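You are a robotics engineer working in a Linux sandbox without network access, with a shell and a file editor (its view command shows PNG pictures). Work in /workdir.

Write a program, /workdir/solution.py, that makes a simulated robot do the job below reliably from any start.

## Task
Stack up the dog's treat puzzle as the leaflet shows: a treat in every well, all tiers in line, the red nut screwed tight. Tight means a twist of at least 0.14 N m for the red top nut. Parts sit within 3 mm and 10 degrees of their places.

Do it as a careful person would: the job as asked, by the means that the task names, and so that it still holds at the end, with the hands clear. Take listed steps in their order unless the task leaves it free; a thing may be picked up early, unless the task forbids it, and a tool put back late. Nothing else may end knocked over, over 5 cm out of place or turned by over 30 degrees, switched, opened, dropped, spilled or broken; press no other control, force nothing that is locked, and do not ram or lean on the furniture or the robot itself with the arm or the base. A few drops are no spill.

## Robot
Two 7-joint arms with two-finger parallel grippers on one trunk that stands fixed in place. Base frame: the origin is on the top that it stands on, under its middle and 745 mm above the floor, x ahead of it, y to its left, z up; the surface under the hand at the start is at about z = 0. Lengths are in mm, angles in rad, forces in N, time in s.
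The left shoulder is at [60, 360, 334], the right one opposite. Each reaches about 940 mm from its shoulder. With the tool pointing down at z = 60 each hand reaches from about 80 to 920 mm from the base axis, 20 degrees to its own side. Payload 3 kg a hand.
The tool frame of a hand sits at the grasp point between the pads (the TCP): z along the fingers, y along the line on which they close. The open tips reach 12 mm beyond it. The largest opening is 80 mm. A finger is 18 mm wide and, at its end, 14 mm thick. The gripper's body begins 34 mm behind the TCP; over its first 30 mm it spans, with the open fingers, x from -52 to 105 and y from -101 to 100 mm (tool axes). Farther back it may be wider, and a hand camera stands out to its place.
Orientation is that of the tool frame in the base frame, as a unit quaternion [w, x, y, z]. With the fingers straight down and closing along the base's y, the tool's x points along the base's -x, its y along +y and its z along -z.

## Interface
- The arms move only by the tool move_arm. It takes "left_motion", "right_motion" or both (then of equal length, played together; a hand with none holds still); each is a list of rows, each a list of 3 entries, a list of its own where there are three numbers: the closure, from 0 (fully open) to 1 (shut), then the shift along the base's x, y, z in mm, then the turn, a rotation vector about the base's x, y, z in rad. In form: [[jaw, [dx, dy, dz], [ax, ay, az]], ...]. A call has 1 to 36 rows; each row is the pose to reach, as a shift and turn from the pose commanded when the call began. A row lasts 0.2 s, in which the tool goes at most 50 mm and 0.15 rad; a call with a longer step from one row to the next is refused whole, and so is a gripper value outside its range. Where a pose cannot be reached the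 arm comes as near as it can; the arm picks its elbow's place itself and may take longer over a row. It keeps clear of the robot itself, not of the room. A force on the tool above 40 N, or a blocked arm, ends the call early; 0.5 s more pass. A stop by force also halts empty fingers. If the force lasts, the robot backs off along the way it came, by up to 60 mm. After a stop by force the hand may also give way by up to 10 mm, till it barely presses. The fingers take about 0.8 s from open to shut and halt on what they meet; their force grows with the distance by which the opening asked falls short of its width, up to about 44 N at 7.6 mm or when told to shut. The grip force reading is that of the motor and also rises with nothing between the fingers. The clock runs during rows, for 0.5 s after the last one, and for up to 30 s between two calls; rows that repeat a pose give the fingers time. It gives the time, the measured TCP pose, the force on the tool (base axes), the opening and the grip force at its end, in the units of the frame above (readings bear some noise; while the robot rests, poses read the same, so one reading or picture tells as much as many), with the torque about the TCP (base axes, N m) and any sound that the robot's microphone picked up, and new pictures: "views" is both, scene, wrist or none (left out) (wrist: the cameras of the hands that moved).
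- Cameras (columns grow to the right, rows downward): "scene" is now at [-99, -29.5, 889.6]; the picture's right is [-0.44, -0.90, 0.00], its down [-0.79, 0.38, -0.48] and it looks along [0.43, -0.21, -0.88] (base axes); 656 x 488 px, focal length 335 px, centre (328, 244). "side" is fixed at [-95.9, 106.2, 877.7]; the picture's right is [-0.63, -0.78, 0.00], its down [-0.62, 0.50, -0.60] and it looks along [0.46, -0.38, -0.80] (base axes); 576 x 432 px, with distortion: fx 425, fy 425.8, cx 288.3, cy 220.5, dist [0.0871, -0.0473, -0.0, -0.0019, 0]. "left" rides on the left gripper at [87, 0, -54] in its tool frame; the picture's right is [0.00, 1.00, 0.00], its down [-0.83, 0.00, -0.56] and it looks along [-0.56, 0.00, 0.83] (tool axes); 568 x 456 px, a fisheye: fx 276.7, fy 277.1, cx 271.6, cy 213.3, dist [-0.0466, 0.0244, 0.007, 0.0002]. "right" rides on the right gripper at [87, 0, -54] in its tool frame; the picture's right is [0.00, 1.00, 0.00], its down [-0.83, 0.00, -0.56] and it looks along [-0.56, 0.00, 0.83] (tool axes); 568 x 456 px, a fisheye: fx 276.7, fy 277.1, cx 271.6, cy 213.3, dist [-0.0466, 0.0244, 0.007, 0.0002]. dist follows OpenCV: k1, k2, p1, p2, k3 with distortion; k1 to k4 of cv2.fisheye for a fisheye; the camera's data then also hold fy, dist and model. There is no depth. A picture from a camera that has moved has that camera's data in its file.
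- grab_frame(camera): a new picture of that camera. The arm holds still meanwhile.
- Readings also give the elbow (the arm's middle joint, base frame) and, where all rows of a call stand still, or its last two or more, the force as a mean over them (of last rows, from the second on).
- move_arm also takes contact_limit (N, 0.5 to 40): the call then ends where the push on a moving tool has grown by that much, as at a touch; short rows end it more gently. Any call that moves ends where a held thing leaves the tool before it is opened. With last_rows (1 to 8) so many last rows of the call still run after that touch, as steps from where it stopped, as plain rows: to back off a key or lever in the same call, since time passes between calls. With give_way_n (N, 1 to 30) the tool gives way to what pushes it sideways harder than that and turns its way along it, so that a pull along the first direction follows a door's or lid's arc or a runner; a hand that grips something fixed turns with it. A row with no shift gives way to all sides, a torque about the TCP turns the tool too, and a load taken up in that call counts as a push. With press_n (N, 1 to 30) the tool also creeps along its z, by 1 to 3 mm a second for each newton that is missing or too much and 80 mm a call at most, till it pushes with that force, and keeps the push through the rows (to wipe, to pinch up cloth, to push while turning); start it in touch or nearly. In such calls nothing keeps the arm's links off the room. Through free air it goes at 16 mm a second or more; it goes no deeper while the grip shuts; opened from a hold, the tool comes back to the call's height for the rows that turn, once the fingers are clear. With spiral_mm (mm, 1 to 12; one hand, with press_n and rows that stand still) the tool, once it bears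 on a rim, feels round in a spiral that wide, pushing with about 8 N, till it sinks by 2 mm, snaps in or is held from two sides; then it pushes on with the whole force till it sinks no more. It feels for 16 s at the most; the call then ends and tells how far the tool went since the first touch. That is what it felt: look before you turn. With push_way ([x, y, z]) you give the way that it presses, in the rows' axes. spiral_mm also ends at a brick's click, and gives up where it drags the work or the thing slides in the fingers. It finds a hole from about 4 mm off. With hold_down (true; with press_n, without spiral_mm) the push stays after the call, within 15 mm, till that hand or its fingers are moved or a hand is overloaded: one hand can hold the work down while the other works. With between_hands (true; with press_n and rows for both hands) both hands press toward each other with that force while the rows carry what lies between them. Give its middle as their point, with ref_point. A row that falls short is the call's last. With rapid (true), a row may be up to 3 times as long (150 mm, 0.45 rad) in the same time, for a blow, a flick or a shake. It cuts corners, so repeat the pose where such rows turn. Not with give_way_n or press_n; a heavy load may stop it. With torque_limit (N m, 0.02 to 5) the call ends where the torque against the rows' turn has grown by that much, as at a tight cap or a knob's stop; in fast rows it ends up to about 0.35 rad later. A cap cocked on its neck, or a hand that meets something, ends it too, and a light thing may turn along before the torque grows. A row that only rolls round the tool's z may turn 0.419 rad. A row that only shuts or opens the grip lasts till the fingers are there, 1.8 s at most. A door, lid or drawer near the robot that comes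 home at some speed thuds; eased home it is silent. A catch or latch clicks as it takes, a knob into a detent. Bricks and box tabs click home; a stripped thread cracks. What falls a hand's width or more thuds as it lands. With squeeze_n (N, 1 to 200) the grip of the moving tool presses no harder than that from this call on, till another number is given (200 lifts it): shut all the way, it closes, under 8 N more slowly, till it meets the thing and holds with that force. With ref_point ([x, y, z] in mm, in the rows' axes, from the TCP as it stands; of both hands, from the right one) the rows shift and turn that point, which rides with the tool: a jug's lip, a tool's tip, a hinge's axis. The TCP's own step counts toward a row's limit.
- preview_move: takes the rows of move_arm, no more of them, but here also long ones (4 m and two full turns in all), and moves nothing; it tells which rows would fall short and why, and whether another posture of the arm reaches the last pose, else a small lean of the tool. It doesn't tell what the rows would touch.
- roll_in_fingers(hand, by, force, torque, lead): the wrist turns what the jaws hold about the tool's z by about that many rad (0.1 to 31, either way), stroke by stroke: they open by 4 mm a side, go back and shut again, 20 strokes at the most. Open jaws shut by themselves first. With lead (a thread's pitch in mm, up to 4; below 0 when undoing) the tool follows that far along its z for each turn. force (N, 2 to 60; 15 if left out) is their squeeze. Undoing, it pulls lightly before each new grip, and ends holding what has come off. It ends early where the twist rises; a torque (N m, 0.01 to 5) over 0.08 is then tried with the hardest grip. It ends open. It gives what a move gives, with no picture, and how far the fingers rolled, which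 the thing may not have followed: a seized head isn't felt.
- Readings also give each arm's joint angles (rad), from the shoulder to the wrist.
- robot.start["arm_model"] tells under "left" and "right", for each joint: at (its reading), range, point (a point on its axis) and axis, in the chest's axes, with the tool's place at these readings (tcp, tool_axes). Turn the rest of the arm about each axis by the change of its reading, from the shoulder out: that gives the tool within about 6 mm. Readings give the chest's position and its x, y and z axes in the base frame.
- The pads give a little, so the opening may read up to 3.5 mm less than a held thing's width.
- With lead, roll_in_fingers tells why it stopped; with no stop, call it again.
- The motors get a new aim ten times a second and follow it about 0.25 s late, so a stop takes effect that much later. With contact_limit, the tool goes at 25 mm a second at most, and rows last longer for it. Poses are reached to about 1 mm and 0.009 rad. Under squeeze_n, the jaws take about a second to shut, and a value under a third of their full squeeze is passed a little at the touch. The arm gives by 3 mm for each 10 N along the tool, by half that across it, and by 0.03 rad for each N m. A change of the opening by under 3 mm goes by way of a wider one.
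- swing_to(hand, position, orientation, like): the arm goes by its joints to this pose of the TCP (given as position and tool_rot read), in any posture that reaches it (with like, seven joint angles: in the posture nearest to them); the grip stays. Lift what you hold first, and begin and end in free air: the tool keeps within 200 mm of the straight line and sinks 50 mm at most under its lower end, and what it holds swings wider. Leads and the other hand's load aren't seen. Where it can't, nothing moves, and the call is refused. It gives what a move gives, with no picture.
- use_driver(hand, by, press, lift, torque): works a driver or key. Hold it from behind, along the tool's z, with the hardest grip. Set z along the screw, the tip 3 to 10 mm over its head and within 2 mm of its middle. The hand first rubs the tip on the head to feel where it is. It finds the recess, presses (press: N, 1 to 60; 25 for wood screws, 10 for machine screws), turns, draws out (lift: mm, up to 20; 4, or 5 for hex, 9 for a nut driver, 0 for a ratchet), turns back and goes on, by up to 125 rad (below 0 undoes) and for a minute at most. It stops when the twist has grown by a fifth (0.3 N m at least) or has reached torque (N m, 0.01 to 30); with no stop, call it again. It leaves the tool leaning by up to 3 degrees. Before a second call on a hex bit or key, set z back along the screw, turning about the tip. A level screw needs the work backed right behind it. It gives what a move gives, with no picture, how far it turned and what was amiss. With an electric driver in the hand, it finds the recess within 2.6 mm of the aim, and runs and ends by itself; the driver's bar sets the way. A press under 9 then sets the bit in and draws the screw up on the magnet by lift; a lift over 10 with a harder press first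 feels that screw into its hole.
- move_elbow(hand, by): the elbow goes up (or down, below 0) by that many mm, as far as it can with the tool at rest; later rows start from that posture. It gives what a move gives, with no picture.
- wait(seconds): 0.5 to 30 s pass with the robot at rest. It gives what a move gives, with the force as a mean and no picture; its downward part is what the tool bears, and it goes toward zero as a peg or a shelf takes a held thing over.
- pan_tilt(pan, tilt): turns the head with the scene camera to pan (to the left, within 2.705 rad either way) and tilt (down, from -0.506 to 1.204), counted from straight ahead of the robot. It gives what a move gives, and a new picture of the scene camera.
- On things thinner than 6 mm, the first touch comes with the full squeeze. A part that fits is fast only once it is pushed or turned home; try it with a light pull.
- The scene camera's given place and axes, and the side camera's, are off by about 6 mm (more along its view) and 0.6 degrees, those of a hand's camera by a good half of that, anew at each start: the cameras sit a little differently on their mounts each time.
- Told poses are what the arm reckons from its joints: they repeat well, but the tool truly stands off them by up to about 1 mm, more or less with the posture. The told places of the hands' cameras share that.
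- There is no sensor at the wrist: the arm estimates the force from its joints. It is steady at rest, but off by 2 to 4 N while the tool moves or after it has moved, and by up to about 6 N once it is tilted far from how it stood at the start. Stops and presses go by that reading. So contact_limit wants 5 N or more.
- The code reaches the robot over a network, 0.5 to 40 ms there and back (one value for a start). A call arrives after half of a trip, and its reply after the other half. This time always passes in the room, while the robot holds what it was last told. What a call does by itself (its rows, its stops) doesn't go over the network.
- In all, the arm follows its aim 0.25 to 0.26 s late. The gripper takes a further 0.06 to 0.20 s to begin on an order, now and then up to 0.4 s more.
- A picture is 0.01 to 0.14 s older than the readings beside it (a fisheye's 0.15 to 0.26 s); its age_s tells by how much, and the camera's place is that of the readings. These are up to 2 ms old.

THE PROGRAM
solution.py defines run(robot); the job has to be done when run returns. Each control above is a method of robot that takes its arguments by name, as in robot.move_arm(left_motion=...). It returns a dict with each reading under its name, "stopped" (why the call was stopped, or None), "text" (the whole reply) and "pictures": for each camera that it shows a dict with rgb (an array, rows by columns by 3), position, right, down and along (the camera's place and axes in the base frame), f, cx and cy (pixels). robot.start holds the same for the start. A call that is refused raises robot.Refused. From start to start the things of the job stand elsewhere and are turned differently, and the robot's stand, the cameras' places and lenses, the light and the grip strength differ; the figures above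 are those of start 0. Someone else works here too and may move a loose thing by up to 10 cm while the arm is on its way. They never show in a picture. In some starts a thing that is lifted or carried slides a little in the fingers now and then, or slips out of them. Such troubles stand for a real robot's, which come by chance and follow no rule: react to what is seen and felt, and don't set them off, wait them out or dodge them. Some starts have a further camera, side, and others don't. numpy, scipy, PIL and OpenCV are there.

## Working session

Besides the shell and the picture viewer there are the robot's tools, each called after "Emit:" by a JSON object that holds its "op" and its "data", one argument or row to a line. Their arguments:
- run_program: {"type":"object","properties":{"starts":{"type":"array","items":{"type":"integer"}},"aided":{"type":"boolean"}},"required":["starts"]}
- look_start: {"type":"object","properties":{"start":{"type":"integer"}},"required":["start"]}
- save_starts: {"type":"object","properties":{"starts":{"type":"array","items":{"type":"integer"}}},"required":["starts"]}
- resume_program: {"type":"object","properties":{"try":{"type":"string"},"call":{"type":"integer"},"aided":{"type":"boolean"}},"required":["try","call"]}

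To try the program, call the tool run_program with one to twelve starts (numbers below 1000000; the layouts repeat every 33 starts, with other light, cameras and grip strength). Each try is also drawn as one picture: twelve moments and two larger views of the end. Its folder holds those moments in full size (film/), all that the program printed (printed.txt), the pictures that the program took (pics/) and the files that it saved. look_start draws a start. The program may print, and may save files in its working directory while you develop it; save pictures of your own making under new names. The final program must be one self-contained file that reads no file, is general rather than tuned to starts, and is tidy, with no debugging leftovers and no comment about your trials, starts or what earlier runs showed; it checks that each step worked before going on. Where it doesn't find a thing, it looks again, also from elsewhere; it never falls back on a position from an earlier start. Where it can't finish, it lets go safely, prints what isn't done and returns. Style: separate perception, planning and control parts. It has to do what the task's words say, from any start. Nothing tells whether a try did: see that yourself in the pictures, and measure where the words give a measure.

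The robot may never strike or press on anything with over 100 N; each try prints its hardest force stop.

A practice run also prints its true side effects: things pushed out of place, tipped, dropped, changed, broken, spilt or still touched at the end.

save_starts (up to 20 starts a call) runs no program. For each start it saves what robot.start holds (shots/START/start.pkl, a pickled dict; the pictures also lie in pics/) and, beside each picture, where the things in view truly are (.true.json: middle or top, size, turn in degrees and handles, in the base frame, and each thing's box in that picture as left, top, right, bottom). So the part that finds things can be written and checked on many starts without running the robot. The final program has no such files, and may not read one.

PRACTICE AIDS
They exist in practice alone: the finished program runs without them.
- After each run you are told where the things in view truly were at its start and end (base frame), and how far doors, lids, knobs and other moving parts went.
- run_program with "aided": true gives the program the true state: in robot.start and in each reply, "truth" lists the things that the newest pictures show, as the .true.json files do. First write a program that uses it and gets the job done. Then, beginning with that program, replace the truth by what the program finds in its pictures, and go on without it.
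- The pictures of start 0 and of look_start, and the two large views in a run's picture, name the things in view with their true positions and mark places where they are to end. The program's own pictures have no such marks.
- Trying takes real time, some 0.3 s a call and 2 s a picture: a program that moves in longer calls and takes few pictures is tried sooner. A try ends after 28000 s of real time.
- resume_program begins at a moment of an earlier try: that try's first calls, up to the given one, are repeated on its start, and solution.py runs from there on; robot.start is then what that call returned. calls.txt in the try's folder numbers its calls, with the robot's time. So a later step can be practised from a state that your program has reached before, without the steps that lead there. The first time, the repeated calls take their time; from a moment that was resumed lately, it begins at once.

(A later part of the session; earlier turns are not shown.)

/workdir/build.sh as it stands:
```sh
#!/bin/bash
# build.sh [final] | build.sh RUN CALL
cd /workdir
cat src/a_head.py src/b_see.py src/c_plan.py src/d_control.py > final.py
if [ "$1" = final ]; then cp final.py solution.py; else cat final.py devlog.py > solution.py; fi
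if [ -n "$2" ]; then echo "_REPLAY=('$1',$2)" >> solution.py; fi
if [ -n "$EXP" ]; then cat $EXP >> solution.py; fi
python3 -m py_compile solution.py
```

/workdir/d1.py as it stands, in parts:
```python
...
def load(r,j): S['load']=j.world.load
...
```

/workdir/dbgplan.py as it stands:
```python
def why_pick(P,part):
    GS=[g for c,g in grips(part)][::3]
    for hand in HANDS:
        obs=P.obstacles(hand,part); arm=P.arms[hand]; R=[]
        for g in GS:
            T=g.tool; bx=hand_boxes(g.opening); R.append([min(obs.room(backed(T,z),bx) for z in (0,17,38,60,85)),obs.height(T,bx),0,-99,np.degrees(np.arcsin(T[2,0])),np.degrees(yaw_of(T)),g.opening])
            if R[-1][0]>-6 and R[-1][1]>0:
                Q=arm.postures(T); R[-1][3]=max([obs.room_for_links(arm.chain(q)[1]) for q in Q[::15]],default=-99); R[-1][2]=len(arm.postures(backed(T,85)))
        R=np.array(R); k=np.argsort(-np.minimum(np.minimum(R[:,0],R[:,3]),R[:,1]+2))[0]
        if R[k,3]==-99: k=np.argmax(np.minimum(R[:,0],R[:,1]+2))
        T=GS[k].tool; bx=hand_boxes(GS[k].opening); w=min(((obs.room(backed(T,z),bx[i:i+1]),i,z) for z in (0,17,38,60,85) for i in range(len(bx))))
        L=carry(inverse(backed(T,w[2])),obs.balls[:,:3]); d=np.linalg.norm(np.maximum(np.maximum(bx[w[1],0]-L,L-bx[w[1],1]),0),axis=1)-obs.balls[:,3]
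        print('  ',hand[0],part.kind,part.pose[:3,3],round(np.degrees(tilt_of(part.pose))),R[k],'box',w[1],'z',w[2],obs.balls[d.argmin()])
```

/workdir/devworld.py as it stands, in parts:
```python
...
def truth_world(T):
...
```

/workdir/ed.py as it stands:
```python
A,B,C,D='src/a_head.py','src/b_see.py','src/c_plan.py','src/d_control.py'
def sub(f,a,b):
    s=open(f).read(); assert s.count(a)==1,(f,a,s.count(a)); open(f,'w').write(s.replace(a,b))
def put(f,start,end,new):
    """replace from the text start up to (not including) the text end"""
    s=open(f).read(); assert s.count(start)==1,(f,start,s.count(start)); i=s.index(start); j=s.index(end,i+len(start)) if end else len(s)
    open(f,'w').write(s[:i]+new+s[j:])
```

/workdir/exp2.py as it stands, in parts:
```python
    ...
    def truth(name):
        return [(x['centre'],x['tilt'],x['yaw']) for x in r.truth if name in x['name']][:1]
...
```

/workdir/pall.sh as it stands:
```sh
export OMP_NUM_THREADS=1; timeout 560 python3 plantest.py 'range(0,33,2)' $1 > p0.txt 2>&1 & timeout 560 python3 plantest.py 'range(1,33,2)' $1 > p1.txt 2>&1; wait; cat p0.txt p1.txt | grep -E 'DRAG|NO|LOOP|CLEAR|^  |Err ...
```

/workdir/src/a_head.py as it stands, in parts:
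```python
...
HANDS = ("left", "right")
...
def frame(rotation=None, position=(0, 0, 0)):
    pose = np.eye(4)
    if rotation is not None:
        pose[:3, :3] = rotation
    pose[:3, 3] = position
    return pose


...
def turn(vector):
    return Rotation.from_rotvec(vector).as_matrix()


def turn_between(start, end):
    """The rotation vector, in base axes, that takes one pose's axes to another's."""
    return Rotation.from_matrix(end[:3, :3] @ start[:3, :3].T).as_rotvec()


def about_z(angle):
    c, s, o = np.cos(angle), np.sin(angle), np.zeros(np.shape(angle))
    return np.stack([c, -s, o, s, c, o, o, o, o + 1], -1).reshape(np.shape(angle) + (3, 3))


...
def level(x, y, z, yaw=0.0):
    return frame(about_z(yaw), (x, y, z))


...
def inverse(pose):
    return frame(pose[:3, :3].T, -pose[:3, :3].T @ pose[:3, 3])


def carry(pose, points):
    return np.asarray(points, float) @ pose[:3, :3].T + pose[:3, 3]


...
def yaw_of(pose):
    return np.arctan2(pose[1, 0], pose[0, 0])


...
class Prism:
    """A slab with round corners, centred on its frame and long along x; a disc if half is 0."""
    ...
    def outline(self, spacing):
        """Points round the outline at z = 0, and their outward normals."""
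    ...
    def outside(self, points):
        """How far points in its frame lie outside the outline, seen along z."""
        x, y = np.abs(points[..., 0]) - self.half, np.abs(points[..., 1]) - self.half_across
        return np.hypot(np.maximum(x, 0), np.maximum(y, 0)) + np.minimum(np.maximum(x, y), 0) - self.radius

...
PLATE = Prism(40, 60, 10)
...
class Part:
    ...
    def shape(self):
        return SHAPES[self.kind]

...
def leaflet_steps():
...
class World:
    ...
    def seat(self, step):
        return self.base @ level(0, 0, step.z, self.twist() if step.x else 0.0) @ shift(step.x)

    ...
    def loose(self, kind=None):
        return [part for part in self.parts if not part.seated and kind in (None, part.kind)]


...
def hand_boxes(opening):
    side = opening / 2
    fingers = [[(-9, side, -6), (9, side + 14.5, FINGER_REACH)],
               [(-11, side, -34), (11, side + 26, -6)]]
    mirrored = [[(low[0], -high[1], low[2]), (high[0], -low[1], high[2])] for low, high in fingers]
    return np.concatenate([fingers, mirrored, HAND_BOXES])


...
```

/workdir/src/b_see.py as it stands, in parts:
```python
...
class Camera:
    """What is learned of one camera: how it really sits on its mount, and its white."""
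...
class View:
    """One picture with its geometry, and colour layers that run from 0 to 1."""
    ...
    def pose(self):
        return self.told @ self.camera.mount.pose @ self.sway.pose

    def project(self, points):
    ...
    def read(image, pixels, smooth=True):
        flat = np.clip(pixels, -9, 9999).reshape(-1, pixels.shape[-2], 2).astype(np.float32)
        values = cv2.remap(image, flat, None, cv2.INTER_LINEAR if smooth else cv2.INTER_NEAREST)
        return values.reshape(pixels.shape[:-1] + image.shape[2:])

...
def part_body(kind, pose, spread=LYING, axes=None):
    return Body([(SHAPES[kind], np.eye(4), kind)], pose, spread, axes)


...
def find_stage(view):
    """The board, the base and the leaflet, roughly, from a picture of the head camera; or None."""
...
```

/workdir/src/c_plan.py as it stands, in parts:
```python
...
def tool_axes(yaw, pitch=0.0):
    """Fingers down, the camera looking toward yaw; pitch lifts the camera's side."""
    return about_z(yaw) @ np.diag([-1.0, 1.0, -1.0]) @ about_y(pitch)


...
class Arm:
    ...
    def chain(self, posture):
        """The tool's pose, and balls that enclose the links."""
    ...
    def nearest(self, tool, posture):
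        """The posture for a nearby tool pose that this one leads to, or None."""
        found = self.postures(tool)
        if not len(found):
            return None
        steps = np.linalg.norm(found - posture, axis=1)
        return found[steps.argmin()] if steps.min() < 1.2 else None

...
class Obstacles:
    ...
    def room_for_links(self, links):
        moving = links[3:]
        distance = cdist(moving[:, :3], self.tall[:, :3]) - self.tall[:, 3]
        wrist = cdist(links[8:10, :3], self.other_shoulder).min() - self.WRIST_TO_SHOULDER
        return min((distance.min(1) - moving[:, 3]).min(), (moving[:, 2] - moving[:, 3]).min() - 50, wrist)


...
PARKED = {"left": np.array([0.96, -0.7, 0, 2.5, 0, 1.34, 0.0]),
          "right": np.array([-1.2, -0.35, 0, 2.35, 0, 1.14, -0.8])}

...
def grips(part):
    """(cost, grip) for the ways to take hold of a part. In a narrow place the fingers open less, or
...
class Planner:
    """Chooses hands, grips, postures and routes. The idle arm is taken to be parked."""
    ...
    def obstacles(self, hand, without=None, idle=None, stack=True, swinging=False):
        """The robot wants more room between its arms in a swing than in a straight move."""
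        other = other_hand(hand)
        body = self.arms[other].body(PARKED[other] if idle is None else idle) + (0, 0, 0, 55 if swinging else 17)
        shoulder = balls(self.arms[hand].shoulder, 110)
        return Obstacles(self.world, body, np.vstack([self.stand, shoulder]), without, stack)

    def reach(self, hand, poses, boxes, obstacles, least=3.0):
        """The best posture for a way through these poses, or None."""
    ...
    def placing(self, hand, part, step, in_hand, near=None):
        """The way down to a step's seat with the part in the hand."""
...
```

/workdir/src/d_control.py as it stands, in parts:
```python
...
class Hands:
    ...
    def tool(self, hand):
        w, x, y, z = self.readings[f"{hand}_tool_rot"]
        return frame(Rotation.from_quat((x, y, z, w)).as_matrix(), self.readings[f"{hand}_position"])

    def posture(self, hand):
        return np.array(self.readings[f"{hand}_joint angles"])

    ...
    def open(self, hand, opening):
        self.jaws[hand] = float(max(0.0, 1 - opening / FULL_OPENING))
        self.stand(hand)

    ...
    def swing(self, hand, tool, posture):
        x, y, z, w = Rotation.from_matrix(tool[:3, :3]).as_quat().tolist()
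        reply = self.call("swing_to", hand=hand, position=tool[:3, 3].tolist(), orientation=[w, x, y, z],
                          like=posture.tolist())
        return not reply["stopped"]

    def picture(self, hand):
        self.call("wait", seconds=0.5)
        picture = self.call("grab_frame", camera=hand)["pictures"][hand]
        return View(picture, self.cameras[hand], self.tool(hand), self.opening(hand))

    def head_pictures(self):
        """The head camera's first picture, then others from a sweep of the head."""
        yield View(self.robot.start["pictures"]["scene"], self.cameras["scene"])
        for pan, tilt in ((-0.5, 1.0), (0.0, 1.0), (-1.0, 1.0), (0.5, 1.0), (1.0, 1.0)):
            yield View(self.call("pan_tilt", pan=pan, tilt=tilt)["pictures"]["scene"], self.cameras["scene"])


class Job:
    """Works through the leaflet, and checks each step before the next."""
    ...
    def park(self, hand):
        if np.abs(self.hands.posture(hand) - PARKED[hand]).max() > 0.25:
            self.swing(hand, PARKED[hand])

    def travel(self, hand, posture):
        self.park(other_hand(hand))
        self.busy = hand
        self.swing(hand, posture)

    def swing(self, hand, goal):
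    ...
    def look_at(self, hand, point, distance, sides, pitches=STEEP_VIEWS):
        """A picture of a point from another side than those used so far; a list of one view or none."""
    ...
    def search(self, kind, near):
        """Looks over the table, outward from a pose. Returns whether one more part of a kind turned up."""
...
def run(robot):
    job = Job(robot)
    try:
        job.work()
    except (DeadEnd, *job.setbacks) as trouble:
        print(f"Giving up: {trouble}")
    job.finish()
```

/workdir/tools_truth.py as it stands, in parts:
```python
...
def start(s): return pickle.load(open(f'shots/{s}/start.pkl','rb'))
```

View /workdir/shots/29/pics/000_scene.png

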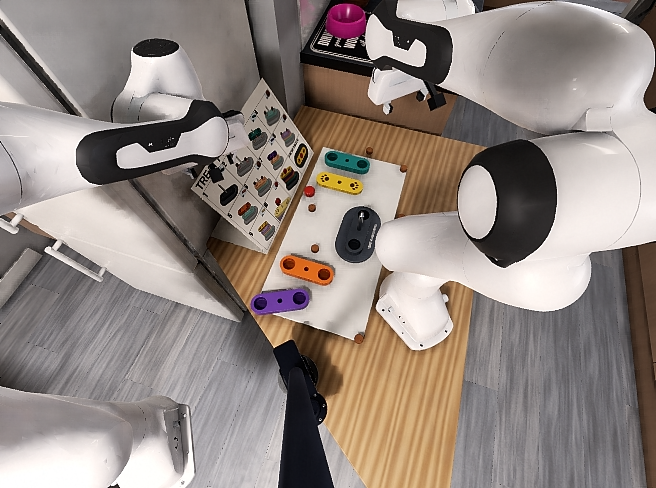

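```bash
cd /workdir; cat > z2.py <<'E'
exec(open('plantest.py').read().split("if __name__")[0])
steps=leaflet_steps()
for s in range(33):
    w=truth_world(truth(s)); P=Planner(start(s),w)
    for st in steps[:-1]:
        if w.loose(st.kind): p=w.loose(st.kind)[0]; p.pose=w.seat(st); p.seated=True
    nut=Part('red',level(0,0,0)); g=grips(nut)[0][1]; r=[P.placing(h,nut,steps[-1],g.in_hand) for h in HANDS]
    print(s,w.base[:2,3],round(np.degrees(yaw_of(w.base))),[x and round(float(x.cost),1) for x in r],end=' | ')
E
python3 z2.py; echo; cat exp_self.py; head -40 a_self2.py; ls runs | grep -E 'start(29|62)'; tail -5 runs/*start29/printed.txt | cut -c1-200
```

```text
0 [ 357. -265.] -45 [0.0, 2.0] | 1 [ 357. -265.] -45 [0.0, 2.0] | 2 [ 357. -265.] -45 [0.0, 2.0] | 3 [ 357. -265.] -45 [0.0, 2.0] | 4 [ 357. -265.] -45 [0.0, 2.0] | 5 [ 357. -265.] -45 [0.0, 1.9] | 6 [ 357. -265.] -45 [0.0, 1.9] | 7 [ 357. -265.] -45 [0.0, 2.0] | 8 [ 357. -265.] -45 [0.0, 2.0] | 9 [ 357. -265.] -45 [0.0, 2.0] | 10 [ 357. -265.] -45 [0.0, 1.9] | 11 [ 357. -265.] -45 [0.0, 2.0] | 12 [ 357. -265.] -45 [0.0, 1.9] | 13 [ 357. -265.] -45 [0.0, 2.0] | 14 [ 357. -265.] -45 [0.0, 1.9] | 15 [ 357. -265.] -45 [0.0, 2.0] | 16 [ 357. -265.] -45 [0.0, 2.0] | 17 [ 357. -265.] -45 [0.0, 2.0] | 18 [ 357. -265.] -45 [0.0, 2.0] | 19 [ 357. -265.] -45 [0.0, 2.0] | 20 [ 357. -265.] -45 [0.0, 2.0] | 21 [ 357. -265.] -45 [0.0, 2.0] | 22 [ 357. -265.] -45 [0.0, 2.0] | 23 [ 322. -230.] -45 [0.0, 4.6] | 24 [ 357. -265.] -45 [0.0, 2.0] | 25 [ 357. -265.] -45 [0.0, 2.0] | 26 [ 357. -265.] -45 [0.0, 2.0] | 27 [ 357. -265.] -45 [0.0, 2.0] | 28 [ 357. -265.] -45 [0.0, 2.0] | 29 [ 286. -336.] -45 [None, None] | 30 [ 357. -265.] -45 [0.0, 2.0] | 31 [ 357. -265.] -45 [0.0, 2.0] | 32 [ 357. -265.] -45 [0.0, 2.0] | 

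def run(robot):
    import pickle,re
    j=Job(robot); H=j.hands
    j.world=find_stage(next(H.head_pictures())); j.planner=P=Planner(robot.start,j.world)
    out=[]
    j.park('right'); j.park('left'); c=(60,-360)
    for hand,az0 in (('left',60),('left',25),('right',10)):
        for side,pitches in ((180,(-15,-25,-32)),(0,(30,44,52))):
            az=np.radians(az0); d=np.array([np.cos(az),np.sin(az),0]); yaw0=az+np.radians(side)
            T=frame(tool_axes(yaw0,np.radians(pitches[1])),np.array([*c,190])+d*270); r=P.reach(hand,[T],hand_boxes(80),P.obstacles(hand))
            if r is None: print('none',hand,az0,side); continue
            j.travel(hand,r.posture); A=H.tool(hand); txt=[]
            for opening in (40,):
                H.open(hand,opening)
                for p in pitches:
                    for dy in (-30,-15,0,15,30):
                        rows=[]; poses=[]
                        for dist in np.linspace(230,55,36):
                            G=frame(tool_axes(yaw0+np.radians(dy),np.radians(p)),np.array([*c,12])+d*dist)@shift(z=-8); poses.append(G)
                            rows.append([.5,(G-A)[:3,3].tolist(),turn_between(A,G).tolist()])
                        o=robot.preview_move(**{hand+'_motion':rows})
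                        out.append((hand,H.posture(hand),H.posture(other_hand(hand)),poses,o['text']))
                        m=re.search(r'\(row (\d+): ([^;]*); short by ([\d.]+) mm',o['text'])
                        txt.append((f'p{p}: ' if dy==-30 else '')+(f"{235-5*int(m[1])+float(m[3]):.0f}{'' if 'body' in m[2] else m[2][-7:-4] if 'other' in m[2] else 'J'}" if m else 'free'))
            print(hand,az0,side,' '.join(txt))
            if hand=='left':
                res=[]
                for dist in range(230,100,-8):
                    G=frame(tool_axes(yaw0,np.radians(pitches[0])),np.array([*c,100])+d*dist); q=P.arms[hand].nearest(G,H.posture(hand))
                    if q is None: break
                    B=H.tool(hand); pv=robot.preview_move(**{hand+'_motion':[[.5,(G-B)[:3,3].tolist(),turn_between(B,G).tolist()]]})['text']
                    try: H.swing(hand,G,q); ok='s'
                    except robot.Refused: ok='X'
                    o=P.obstacles(hand); res.append(f"{dist}{ok}{'p' if 'in reach' in pv else 'X'}({o.room(G,hand_boxes(40)):.0f},{o.room_for_links(P.arms[hand].chain(q)[1]):.0f})")
                    if ok=='X' and 'in reach' not in pv: break
                print('   swing',*res[-7:]); H.move(hand,A)
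    pickle.dump(out,open('prev.pkl','wb'))
from a_self import *
def boxd(T,boxes,pts):
    L=carry(inverse(T),pts); return np.array([np.linalg.norm(np.maximum(np.maximum(b[0]-L,L-b[1]),0),axis=1) for b in boxes])
bx=hand_boxes(40)
for hand,q,qo,T,why,k in R:
    if k==0: continue
    arm=P.arms[hand]; A=arm.chain(q)[0]; qq=q
    for s in np.linspace(0,1,12)[1:]:
        if qq is not None: qq=arm.nearest(frame(turn(turn_between(A,T)*s)@A[:3,:3],A[:3,3]*(1-s)+T[:3,3]*s),qq)
    if qq is None: continue
    links=arm.chain(qq)[1]; ob=P.arms[other_hand(hand)].body(qo)
    if 'other arm' in why:
        d=boxd(T,bx,ob[:,:3])-ob[:,3]; i,j=np.unravel_index(d.argmin(),d.shape); e=cdist(links[:,:3],ob[:,:3])-links[:,3:]-ob[:,3]; a,b=np.unravel_index(e.argmin(),e.shape)
        ax=np.array([(60,-360,z) for z in range(140,335,10)]); f=boxd(T,bx,ax); g=cdist(links[:,:3],ax)-links[:,3:]
        print(hand[0],T[:3,3],f'box{i}-{j} {d.min():.0f} link{a}-{b} {e.min():.0f}  axis box{np.unravel_index(f.argmin(),f.shape)[0]} {f.min():.0f} link {g.min():.0f}')
    elif 'body' in why and np.linalg.norm(T[:2,3]-(60,-360))<230:
        ax=np.array([(60,-360,z) for z in range(0,141,10)]); f=boxd(T,bx,ax); print(f'{hand[0]}{int(T[2,3])}:{f.min():.0f}',end=' ')
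014_start29
  posture off right [-1.08 -0.02  0.6   2.83  0.05  0.92  0.01] [-0.84 -0.02  0.36  2.83  0.04  0.92  0.01]
clock 40.8
real 60 s; began 38218 calls 31
```

```bash
cd /workdir; cat > z2.py <<'E'
import pickle,glob,numpy as np
for d in sorted(glob.glob('runs/0[12][0-9]*')):
    try: L=pickle.load(open(d+'/log.pkl','rb'))
    except Exception: continue
    if not isinstance(L,list) or len(L)<60: continue
    B=np.array([[*t['centre'][:2],t['yaw']] for e in L if isinstance(e[2],dict) for t in e[2].get('truth') or [] if t['name']=='puzzle base'])
    if len(B) and np.abs(B-B[0]).max()>2: print(d,B[0],B[-1],end=' | ')
E
python3 z2.py; cat > exp4.py <<'E'

def run(robot):
    import re
    j=Job(robot); H=j.hands
    j.world=find_stage(next(H.head_pictures())); j.planner=P=Planner(robot.start,j.world)
    j.park('right'); j.park('left'); c=np.array((60,-360,0.)); b=np.array((286,-336,0.))
    def pv(hand,poses):
        A=H.tool(hand); return robot.preview_move(**{hand+'_motion':[[.5,(G-A)[:3,3].tolist(),turn_between(A,G).tolist()] for G in poses]})['text']
    def short(t):
        m=re.search(r'\(row (\d+): ([^;]*); short by ([\d.]+) mm',t); return (int(m[1]),m[2][-22:],float(m[3])) if m else None
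    for yaw in np.radians((-70,20,110)):
        T=frame(tool_axes(yaw),b+(70,0,190)); r=P.reach('left',[T],hand_boxes(45),P.obstacles('left'))
        if r is None: print('none'); continue
        PARKED['right'][0]=-1.2; j.travel('left',r.posture); H.open('left',45)
        for q1 in (-1.2,-1.6,-2.0):
            PARKED['right'][0]=q1; j.swing('right',PARKED['right'].copy()); out=[]
            for z in (144,185):
                poses=[frame(tool_axes(yaw),b+(x,0,z)) for x in np.arange(70,-106,-5)]
                s=short(pv('left',poses)); x=s and 75-5*s[0]+s[2]
                q=s and P.arms['left'].nearest(frame(tool_axes(yaw),b+(x,0,z)),H.posture('left'))
                out.append((z,s and (round(x),s[1],q is not None and round(P.obstacles('left').room_for_links(P.arms['left'].chain(q)[1])))))
            print(round(np.degrees(yaw)),q1,out)
    PARKED['right'][0]=-1.2; j.park('left'); j.swing('right',PARKED['right'].copy())
    for yaw in np.radians((-90,0,90,180)):
        T=frame(tool_axes(yaw),b+(110,0,190)); r=P.reach('right',[T],hand_boxes(45),P.obstacles('right'))
        if r is None: print('none'); continue
        j.travel('right',r.posture); t=pv('right',[frame(tool_axes(yaw),b+(x,0,144)) for x in np.arange(110,-1,-5)]); print('right',round(np.degrees(yaw)),short(t),t[-200:].replace('\n',' '))
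E
EXP=exp4.py ./build.sh
```

```text
runs/023_start6 [ 357. -265.  -45.] [ 354. -264.  -45.] | runs/024_start0 [ 357. -265.  -45.] [ 354. -265.  -42.] | 
```

Emit:
{"op": "run_program", "data": {
  "starts": [29],
  "aided": true
}}

```text
start 29: the program ran to its end; ended at 60 s after 48 calls; force stops 0; side effects: none; picture: runs/027_start29/film.png
truly, at the start (base frame, mm): teal puzzle tier middle [545.0, -438.0, 21.0], turned -135.0 degrees; orange puzzle tier middle [248.0, -141.0, 21.0], turned -135.0 degrees; purple puzzle tier middle [197.0, -37.0, 21.0], turned -109.0 degrees; yellow puzzle cover middle [481.0, -375.0, 17.0], turned -135.0 degrees; round dog treat middle [277.0, -490.0, 8.0], turned -54.0 degrees; round dog treat middle [434.0, -600.0, 18.0], turned -91.0 degrees; round dog treat middle [222.0, -481.0, 8.0], turned 160.0 degrees; round dog treat middle [235.0, -445.0, 12.0], turned 138.0 degrees; round dog treat middle [301.0, -194.0, 18.0], turned 65.0 degrees; round dog treat middle [565.0, -542.0, 8.0], turned -43.0 degrees; round dog treat middle [11.0, -180.0, 18.0], turned 90.0 degrees; round dog treat middle [434.0, -250.0, 18.0], turned -131.0 degrees; red top nut middle [494.0, -271.0, 21.0], turned 69.0 degrees; puzzle leaflet middle [572.0, -145.0, 133.0], turned -46.0 degrees; puzzle base middle [286.0, -336.0, 74.0], turned -45.0 degrees; white toy board middle [329.0, -293.0, 5.0], turned -45.0 degrees
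truly, at the end (base frame, mm): teal puzzle tier middle [545.0, -438.0, 21.0], turned -135.0 degrees; orange puzzle tier middle [248.0, -141.0, 21.0], turned -135.0 degrees; purple puzzle tier middle [197.0, -37.0, 21.0], turned -109.0 degrees; yellow puzzle cover middle [481.0, -375.0, 17.0], turned -135.0 degrees; round dog treat middle [277.0, -490.0, 8.0], turned -54.0 degrees; round dog treat middle [434.0, -600.0, 18.0], turned -91.0 degrees; round dog treat middle [222.0, -481.0, 8.0], turned 160.0 degrees; round dog treat middle [235.0, -445.0, 12.0], turned 138.0 degrees; round dog treat middle [301.0, -194.0, 18.0], turned 65.0 degrees; round dog treat middle [565.0, -542.0, 8.0], turned -43.0 degrees; round dog treat middle [11.0, -180.0, 18.0], turned 90.0 degrees; round dog treat middle [434.0, -250.0, 18.0], turned -131.0 degrees; red top nut middle [494.0, -271.0, 21.0], turned 69.0 degrees; puzzle base middle [286.0, -336.0, 74.0], turned -45.0 degrees; white toy board middle [329.0, -293.0, 5.0], turned -45.0 degrees; puzzle leaflet middle [572.0, -145.0, 133.0], turned -46.0 degrees
-70 -1.2 [(144, (-10, 'uld meet the other arm', -50)), (185, (-20, 'uld meet the other arm', -45))]
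-70 -1.6 [(144, (-32, 'uld meet the other arm', -48)), (185, (-1, 'uld meet the other arm', -23))]
-70 -2.0 [(144, (-43, 'uld meet the other arm', -32)), (185, (0, 'uld meet the other arm', -4))]
20 -1.2 [(144, (5, 'uld meet the other arm', -43)), (185, (-5, 'uld meet the other arm', -39))]
20 -1.6 [(144, (-27, 'uld meet the other arm', -50)), (185, (-31, 'uld meet the other arm', -40))]
20 -2.0 [(144, (-43, 'uld meet the other arm', -33)), (185, (-42, 'uld meet the other arm', -22))]
110 -1.2 [(144, (-5, 'uld meet the other arm', -52)), (185, (-5, 'uld meet the other arm', -39))]
110 -1.6 [(144, (-31, 'uld meet the other arm', -50)), (185, (4, 'uld meet the other arm', -22))]
110 -2.0 [(144, (-42, 'uld meet the other arm', -34)), (185, (-1, 'uld meet the other arm', -7))]
right -90 (17, " meet the robot's body", 7.0) right hand would fall short: row 17, 18, 19, 20, 21, 22, 23 (row 17: the arm would meet the robot's body; short by 7.0 mm and 0.0 rad; another posture of the arm reaches the last pose)
right 0 (16, " meet the robot's body", 4.0) right hand would fall short: row 16, 17, 18, 19, 20, 21, 22, 23 (row 16: the arm would meet the robot's body; short by 4.0 mm and 0.0 rad; another posture of the arm reaches the last pose)
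right 90 (16, " meet the robot's body", 3.0) right hand would fall short: row 16, 17, 18, 19, 20, 21, 22, 23 (row 16: the arm would meet the robot's body; short by 3.0 mm and 0.0 rad; another posture of the arm reaches the last pose)
right 180 (14, " meet the robot's body", 4.0) right hand would fall short: row 14, 15, 16, 17, 18, 19, 20, 21, 22, 23 (row 14: the arm would meet the robot's body; short by 4.0 mm and 0.0 rad; another posture of the arm reaches the last pose)
```

```bash
cd /workdir; cat > z2.py <<'E'
exec(open('plantest.py').read().split("if __name__")[0])
import cv2
steps=leaflet_steps(); s=29
w=truth_world(truth(s)); P=Planner(start(s),w)
for st in steps[:-1]:
    if w.loose(st.kind): p=w.loose(st.kind)[0]; p.pose=w.seat(st); p.seated=True
nut=Part('red',level(0,0,0)); g=grips(nut)[0][1]
for q in ([-1.2,-.35,0,2.35,0,1.14,-.8],[-1.5,-.35,0,2.35,0,1.14,-.8],[-1.8,-.35,0,2.35,0,1.14,-.8],[-1.6,-.1,0,2.5,0,.74,-.8],[-1.9,-.1,0,2.5,0,.74,-.8],[-0.6,-.35,-.8,2.35,0,1.14,-.8],[-2.0,-.2,.6,2.45,0,.9,-.8],[-2.4,0,1.1,2.6,0,.54,-.8],[-2.0,0,.8,2.5,0,.8,-.8]):
    PARKED['right']=np.array(q); r=P.placing('left',nut,steps[-1],g.in_hand); T,l=P.arms['right'].chain(PARKED['right'])
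    np.set_printoptions(precision=2); print(q,T[:3,3].round(),T[:3,2],r and (round(r.cost,1),r.posture))
exec(open('src/b_see.py').read())
st=start(11); w=truth_world(truth(11)); v=View(st['pictures']['scene'],Camera())
xs,ys=np.meshgrid(np.arange(-1000,1401,4.),np.arange(400,-2001,-4.))
im=v.read(v.rgb,v.project(np.stack([xs,ys,0*xs-745],-1)))[...,::-1].copy()
for k in range(-2000,1401,200):
    cv2.line(im,((k+1000)//4,0),((k+1000)//4,999),(0,0,255) if k==0 else (255,0,0),1); cv2.line(im,(0,(400-k)//4),(999,(400-k)//4),(0,0,255) if k==0 else (255,0,0),1)
cv2.imwrite('v/a.png',im)
E
python3 z2.py
```

```text
[-1.2, -0.35, 0, 2.35, 0, 1.14, -0.8] [ 220. -771.  367.] [ 0. -0. -1.] None
[-1.5, -0.35, 0, 2.35, 0, 1.14, -0.8] [  91. -800.  367.] [ 0. -0. -1.] (np.float64(3.4), array([ 0.57,  1.1 ,  1.1 ,  1.33, -0.97,  1.28, -1.98]))
[-1.8, -0.35, 0, 2.35, 0, 1.14, -0.8] [ -40. -789.  367.] [-0. -0. -1.] (np.float64(1.8), array([ 0.66,  0.97,  0.88,  1.34, -0.76,  1.18, -0.74]))
[-1.6, -0.1, 0, 2.5, 0, 0.74, -0.8] [  46. -819.  222.] [-0. -0. -1.] (np.float64(3.0), array([ 0.58,  1.07,  1.06,  1.33, -0.93,  1.26, -0.94]))
[-1.9, -0.1, 0, 2.5, 0, 0.74, -0.8] [ -89. -794.  222.] [-0. -0. -1.] (np.float64(1.6), array([ 0.66,  0.97,  0.88,  1.34, -0.76,  1.18, -0.74]))
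[-0.6, -0.35, -0.8, 2.35, 0, 1.14, -0.8] [ 151. -792.  323.] [ 0.22  0.15 -0.96] (np.float64(5.8), array([ 0.51,  1.22,  1.27,  1.31, -1.15,  1.38, -3.5 ]))
[-2.0, -0.2, 0.6, 2.45, 0, 0.9, -0.8] [ 124. -808.  260.] [-0.12  0.02 -0.99] (np.float64(1.6), array([ 0.83,  0.84,  0.59,  1.37, -0.49,  1.08, -0.86]))
[-2.4, 0, 1.1, 2.6, 0, 0.54, -0.8] [ 177. -783.  157.] [ 0. -0. -1.] (np.float64(0.9), array([ 0.98,  0.78,  0.37,  1.38, -0.3 ,  1.04, -3.3 ]))
[-2.0, 0, 0.8, 2.5, 0, 0.8, -0.8] [ 217. -763.  173.] [-0.06  0.15 -0.99] (np.float64(1.6), array([ 0.83,  0.84,  0.59,  1.37, -0.49,  1.08, -0.86]))
```

View /workdir/v/a.png

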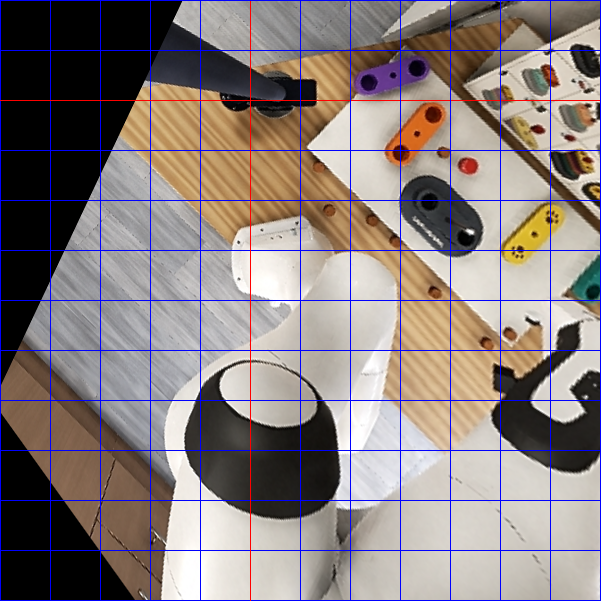

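```bash
cd /workdir; cat > e.py <<'E'
from ed import *
sub(C,'"right": np.array([-1.2, -0.35, 0, 2.35, 0, 1.14, -0.8])','"right": np.array([-1.95, -0.15, 0.3, 2.35, 0, 0.94, -0.8])')
sub(D,'''    except (DeadEnd, *job.setbacks) as trouble:
''','''    except Exception as trouble:
''')
E
python3 e.py; bash pall.sh;  cat p0.txt p1.txt | awk '{print $1,$2}' | tr '\n' ' '; grep '^29' p1.txt
```

```text
2 18s NOROUTE-pick[ 322. -228.  171.][163. 100.  77.] R NOROUTE-lay[163. 100.  77.][ 455. -174.   73.] R
10 21s [teal [ 678. -406.] r p-1 r-13 c0.9 o62 x39] [DRAG orange [ 516. -165.] r p0 r0 c0.0 [-25.   0.   0.] 2s] R R
19 10s [DRAG orange [ 209. -315.] l p-15 r0 c1.8 [ 22. -39.   0.] 2s] [orange [ 231. -354.] l p15 r-5 c3.3 o62 x27]
31 13s r [DRAG yellow [ 575. -227.] l p0 r0 c0.0 [-24.   6.   0.] 2s]
0 11s 2 18s 4 11s 6 9s 8 10s 10 21s 12 14s 14 10s 16 22s 18 14s 20 11s 22 16s 24 11s 26 23s 28 9s 30 9s 32 10s 1 9s 3 12s 5 22s 7 25s 9 14s 11 10s 13 16s 15 27s 17 11s 19 10s 21 16s 23 8s 25 14s 27 10s 29 49s 31 13s 29 49s [relay treat [ 235. -445.] t90 r p47 r0 c3.1 o40 > r p48 r0 c1.3] [teal [ 545. -438.] r p-15 r5 c0.5 o70 x-50] R [treat [ 277. -490.] r p15 r0 c3.2 o40 x-1] R [relay treat [ 336. -201.] t89 l p-27 r0 c1.0 o48 > l p48 r0 c1.0] [yellow [ 481. -375.] r p15 r0 c0.1 o70 x37]
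```

```bash
cd /workdir; awk 'length>120{print FILENAME":"FNR": "$0}' src/*.py; cat exp2.py | head -60
```

```text
src/b_see.py:420:         rings = np.multiply.outer(np.r_[radius * np.array([0.2, 0.5, 0.8]), radius + 4.5], Prism(0, 1, 0).outline(0.3)[0])
src/b_see.py:467:         bodies.append(part_body(kind, frame(axes @ turn(mean[3:]) @ turn(start), mean[:3]), (20, 20, 20, 0.4, 0.4, 0.4)))
src/c_plan.py:325:             yield 2 + 2 * abs(pitch), frame(tool_axes(yaw, pitch), middle + off_middle), frame(about_z(yaw), middle), False
src/c_plan.py:645:         return min(shape.outside(carry(inverse(pose), part.pose[:3, 3])) for shape, pose in large + [(PLATE, self.world.base)])
src/d_control.py:254:             new = self.look_at(self.busy, seat[:3, 3], 170, sides, (0, 17)) if views else [self.hands.picture(self.busy)]

def _EXP(r):
    key=round(r.start['right_position'][0]); G=globals()
    which=_KEYS.get(key,'full'); print('experiment',which)
    S=leaflet_steps(); I=Job.__init__; dice=np.random.default_rng(key)
    f=lambda v:'['+' '.join(f'{x:.0f}' for x in v)+']'
    def steps(l):
        def init(s,robot): I(s,robot); s.steps=l
        Job.__init__=init
    def truth(name):
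        return [(x['centre'],x['tilt'],x['yaw']) for x in r.truth if name in x['name']][:1]
    def slip(j):
        h=j.world.load.hand; j.hands.open(h,j.hands.opening(h)+12); j.hands.stand(h,3); j.hands.shut(h,20); print('   (slip injected)',len(r.log)); j.check_hold()
    def tumble(j,pitch,roll,height):
        load=j.world.load; h=load.hand; P=j.planner
        spot=P.laying(h,load.part,load.in_hand).poses[-1]@load.in_hand
        boxes=np.vstack([hand_boxes(70),load_boxes(load.part.shape,load.in_hand)]); ob=P.obstacles(h,swinging=True)
        for up in (0,20,40,70):
            c=[(0,frame(tool_axes(y,np.radians(pitch))@turn((np.radians(roll),0,0)),(*spot[:2,3],height+up))) for y in YAWS]
            re=cheapest(c,lambda t:P.reach(h,[t],boxes,ob,least=8))
            if re: break
        top=raised(re.poses[0],70); j.travel(h,P.arms[h].nearest(top,re.posture)); j.hands.move(h,re.poses[0],contact_limit=8)
        j.hands.open(h,80); j.hands.stand(h,5); j.hands.move(h,top); j.world.load=None
        load.part.pose=spot; return spot
    if which.startswith('only'):
        steps([Step(which[5:],0.0,S[2].z)])
    if which.startswith('fake') or which.startswith('blind'):
        kind=which.split()[1]; steps([S[12] if kind=='red' else Step(kind,0.0,34+SHAPES[kind].height/2)]); M=G['marks_agree']; st=[0]
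        def marks(shape,pose,views):
            v=M(shape,pose,views); t=truth(kind)
            if t and t[0][1]>150 and not st[0]: st[0]=1; print('   truly inverted at',len(r.log))
            if t and which[0]=='b' and st[0]==1 and t[0][0][2]>40 and not JOB[0].world.load: st[0]=2
            mine=shape is SHAPES[kind] and t and np.linalg.norm(pose[:2,3]-t[0][0][:2])<40
            return -v if mine and st[0]<=(which[0]=='b') else v
        G['marks_agree']=marks; JOB=[]; W=Job.work
        Job.work=lambda j:(JOB.append(j),W(j))
    L=Job.lay_down
    def lay(j,*a):
        k=j.world.load.part.kind; n=len(r.log); t=np.degrees(tilt_of(j.world.load.part.pose)); L(j,*a); print(f'{n}-{len(r.log)} laid {k} (was {t:.0f})')
    Job.lay_down=lay; U=Job.study
    def study(j,part):
        U(j,part); p=j.world.loose(part.kind)[-1:]; print(len(r.log),'studied',part.kind,[(f(x.pose[:3,3]),round(np.degrees(tilt_of(x.pose)))) for x in p],'true',truth(part.kind) if part.kind!='treat' else '')
    Job.study=study
    if which=='drop':
        steps(S[:2]); n=[]; F=Job.fill_well
        def fill(s,step,tool,view):
            k=len(s.steps)
            if k not in n:
                n.append(k); s.hands.move(s.busy,shift(*{2:(9,5,12),1:(0,16,30)}[k])@tool); slip(s)
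            F(s,step,tool,view)
        Job.fill_well=fill
    if which=='middrop':
        steps([S[2],S[5],S[8],S[11],S[12]]); n=[]; F=Job.seat
        def seat(s,step):
            if step.kind not in n:
                n.append(step.kind); h=s.world.load.hand; re=s.way_to_seat(s.world.load,step); a=s.hands.tool(h); b=re.poses[0]
                s.travel(h,re.posture); d=unit((a-b)[:3,3]*(1,1,0))*dice.uniform(35,100)
                s.hands.move(h,shift(*d)@b); slip(s)
            F(s,step)
        Job.seat=seat
```

```bash
cd /workdir; cat > e.py <<'E'
from ed import *
sub(B,'''        rings = np.multiply.outer(np.r_[radius * np.array([0.2, 0.5, 0.8]), radius + 4.5], Prism(0, 1, 0).outline(0.3)[0])
''','''        radii = (0.2 * radius, 0.5 * radius, 0.8 * radius, radius + 4.5)
        rings = np.multiply.outer(radii, Prism(0, 1, 0).outline(0.3)[0])
''')
sub(B,'''        bodies.append(part_body(kind, frame(axes @ turn(mean[3:]) @ turn(start), mean[:3]), (20, 20, 20, 0.4, 0.4, 0.4)))
''','''        pose = frame(axes @ turn(mean[3:]) @ turn(start), mean[:3])
        bodies.append(part_body(kind, pose, (20, 20, 20, 0.4, 0.4, 0.4)))
''')
sub(C,'''            yield 2 + 2 * abs(pitch), frame(tool_axes(yaw, pitch), middle + off_middle), frame(about_z(yaw), middle), False
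''','''            pads = frame(tool_axes(yaw, pitch), middle + off_middle)
            yield 2 + 2 * abs(pitch), pads, frame(about_z(yaw), middle), False
''')
sub(C,'''        return min(shape.outside(carry(inverse(pose), part.pose[:3, 3])) for shape, pose in large + [(PLATE, self.world.base)])
''','''        large.append((PLATE, self.world.base))
        return min(shape.outside(carry(inverse(pose), part.pose[:3, 3])) for shape, pose in large)
''')
sub(D,'''            new = self.look_at(self.busy, seat[:3, 3], 170, sides, (0, 17)) if views else [self.hands.picture(self.busy)]
''','''            if views:
                new = self.look_at(self.busy, seat[:3, 3], 170, sides, (0, 17))
            else:
                new = [self.hands.picture(self.busy)]
''')
s=open('exp2.py').read(); i=s.index('_KEYS='); print(s[i:])
open('exp2.py','w').write(s[:i]+'_KEYS={}\n')
E
python3 e.py; EXP=exp2.py ./build.sh
```

```text
_KEYS={427:'middrop',373:'middrop',365:'middrop',430:'middrop'}
```

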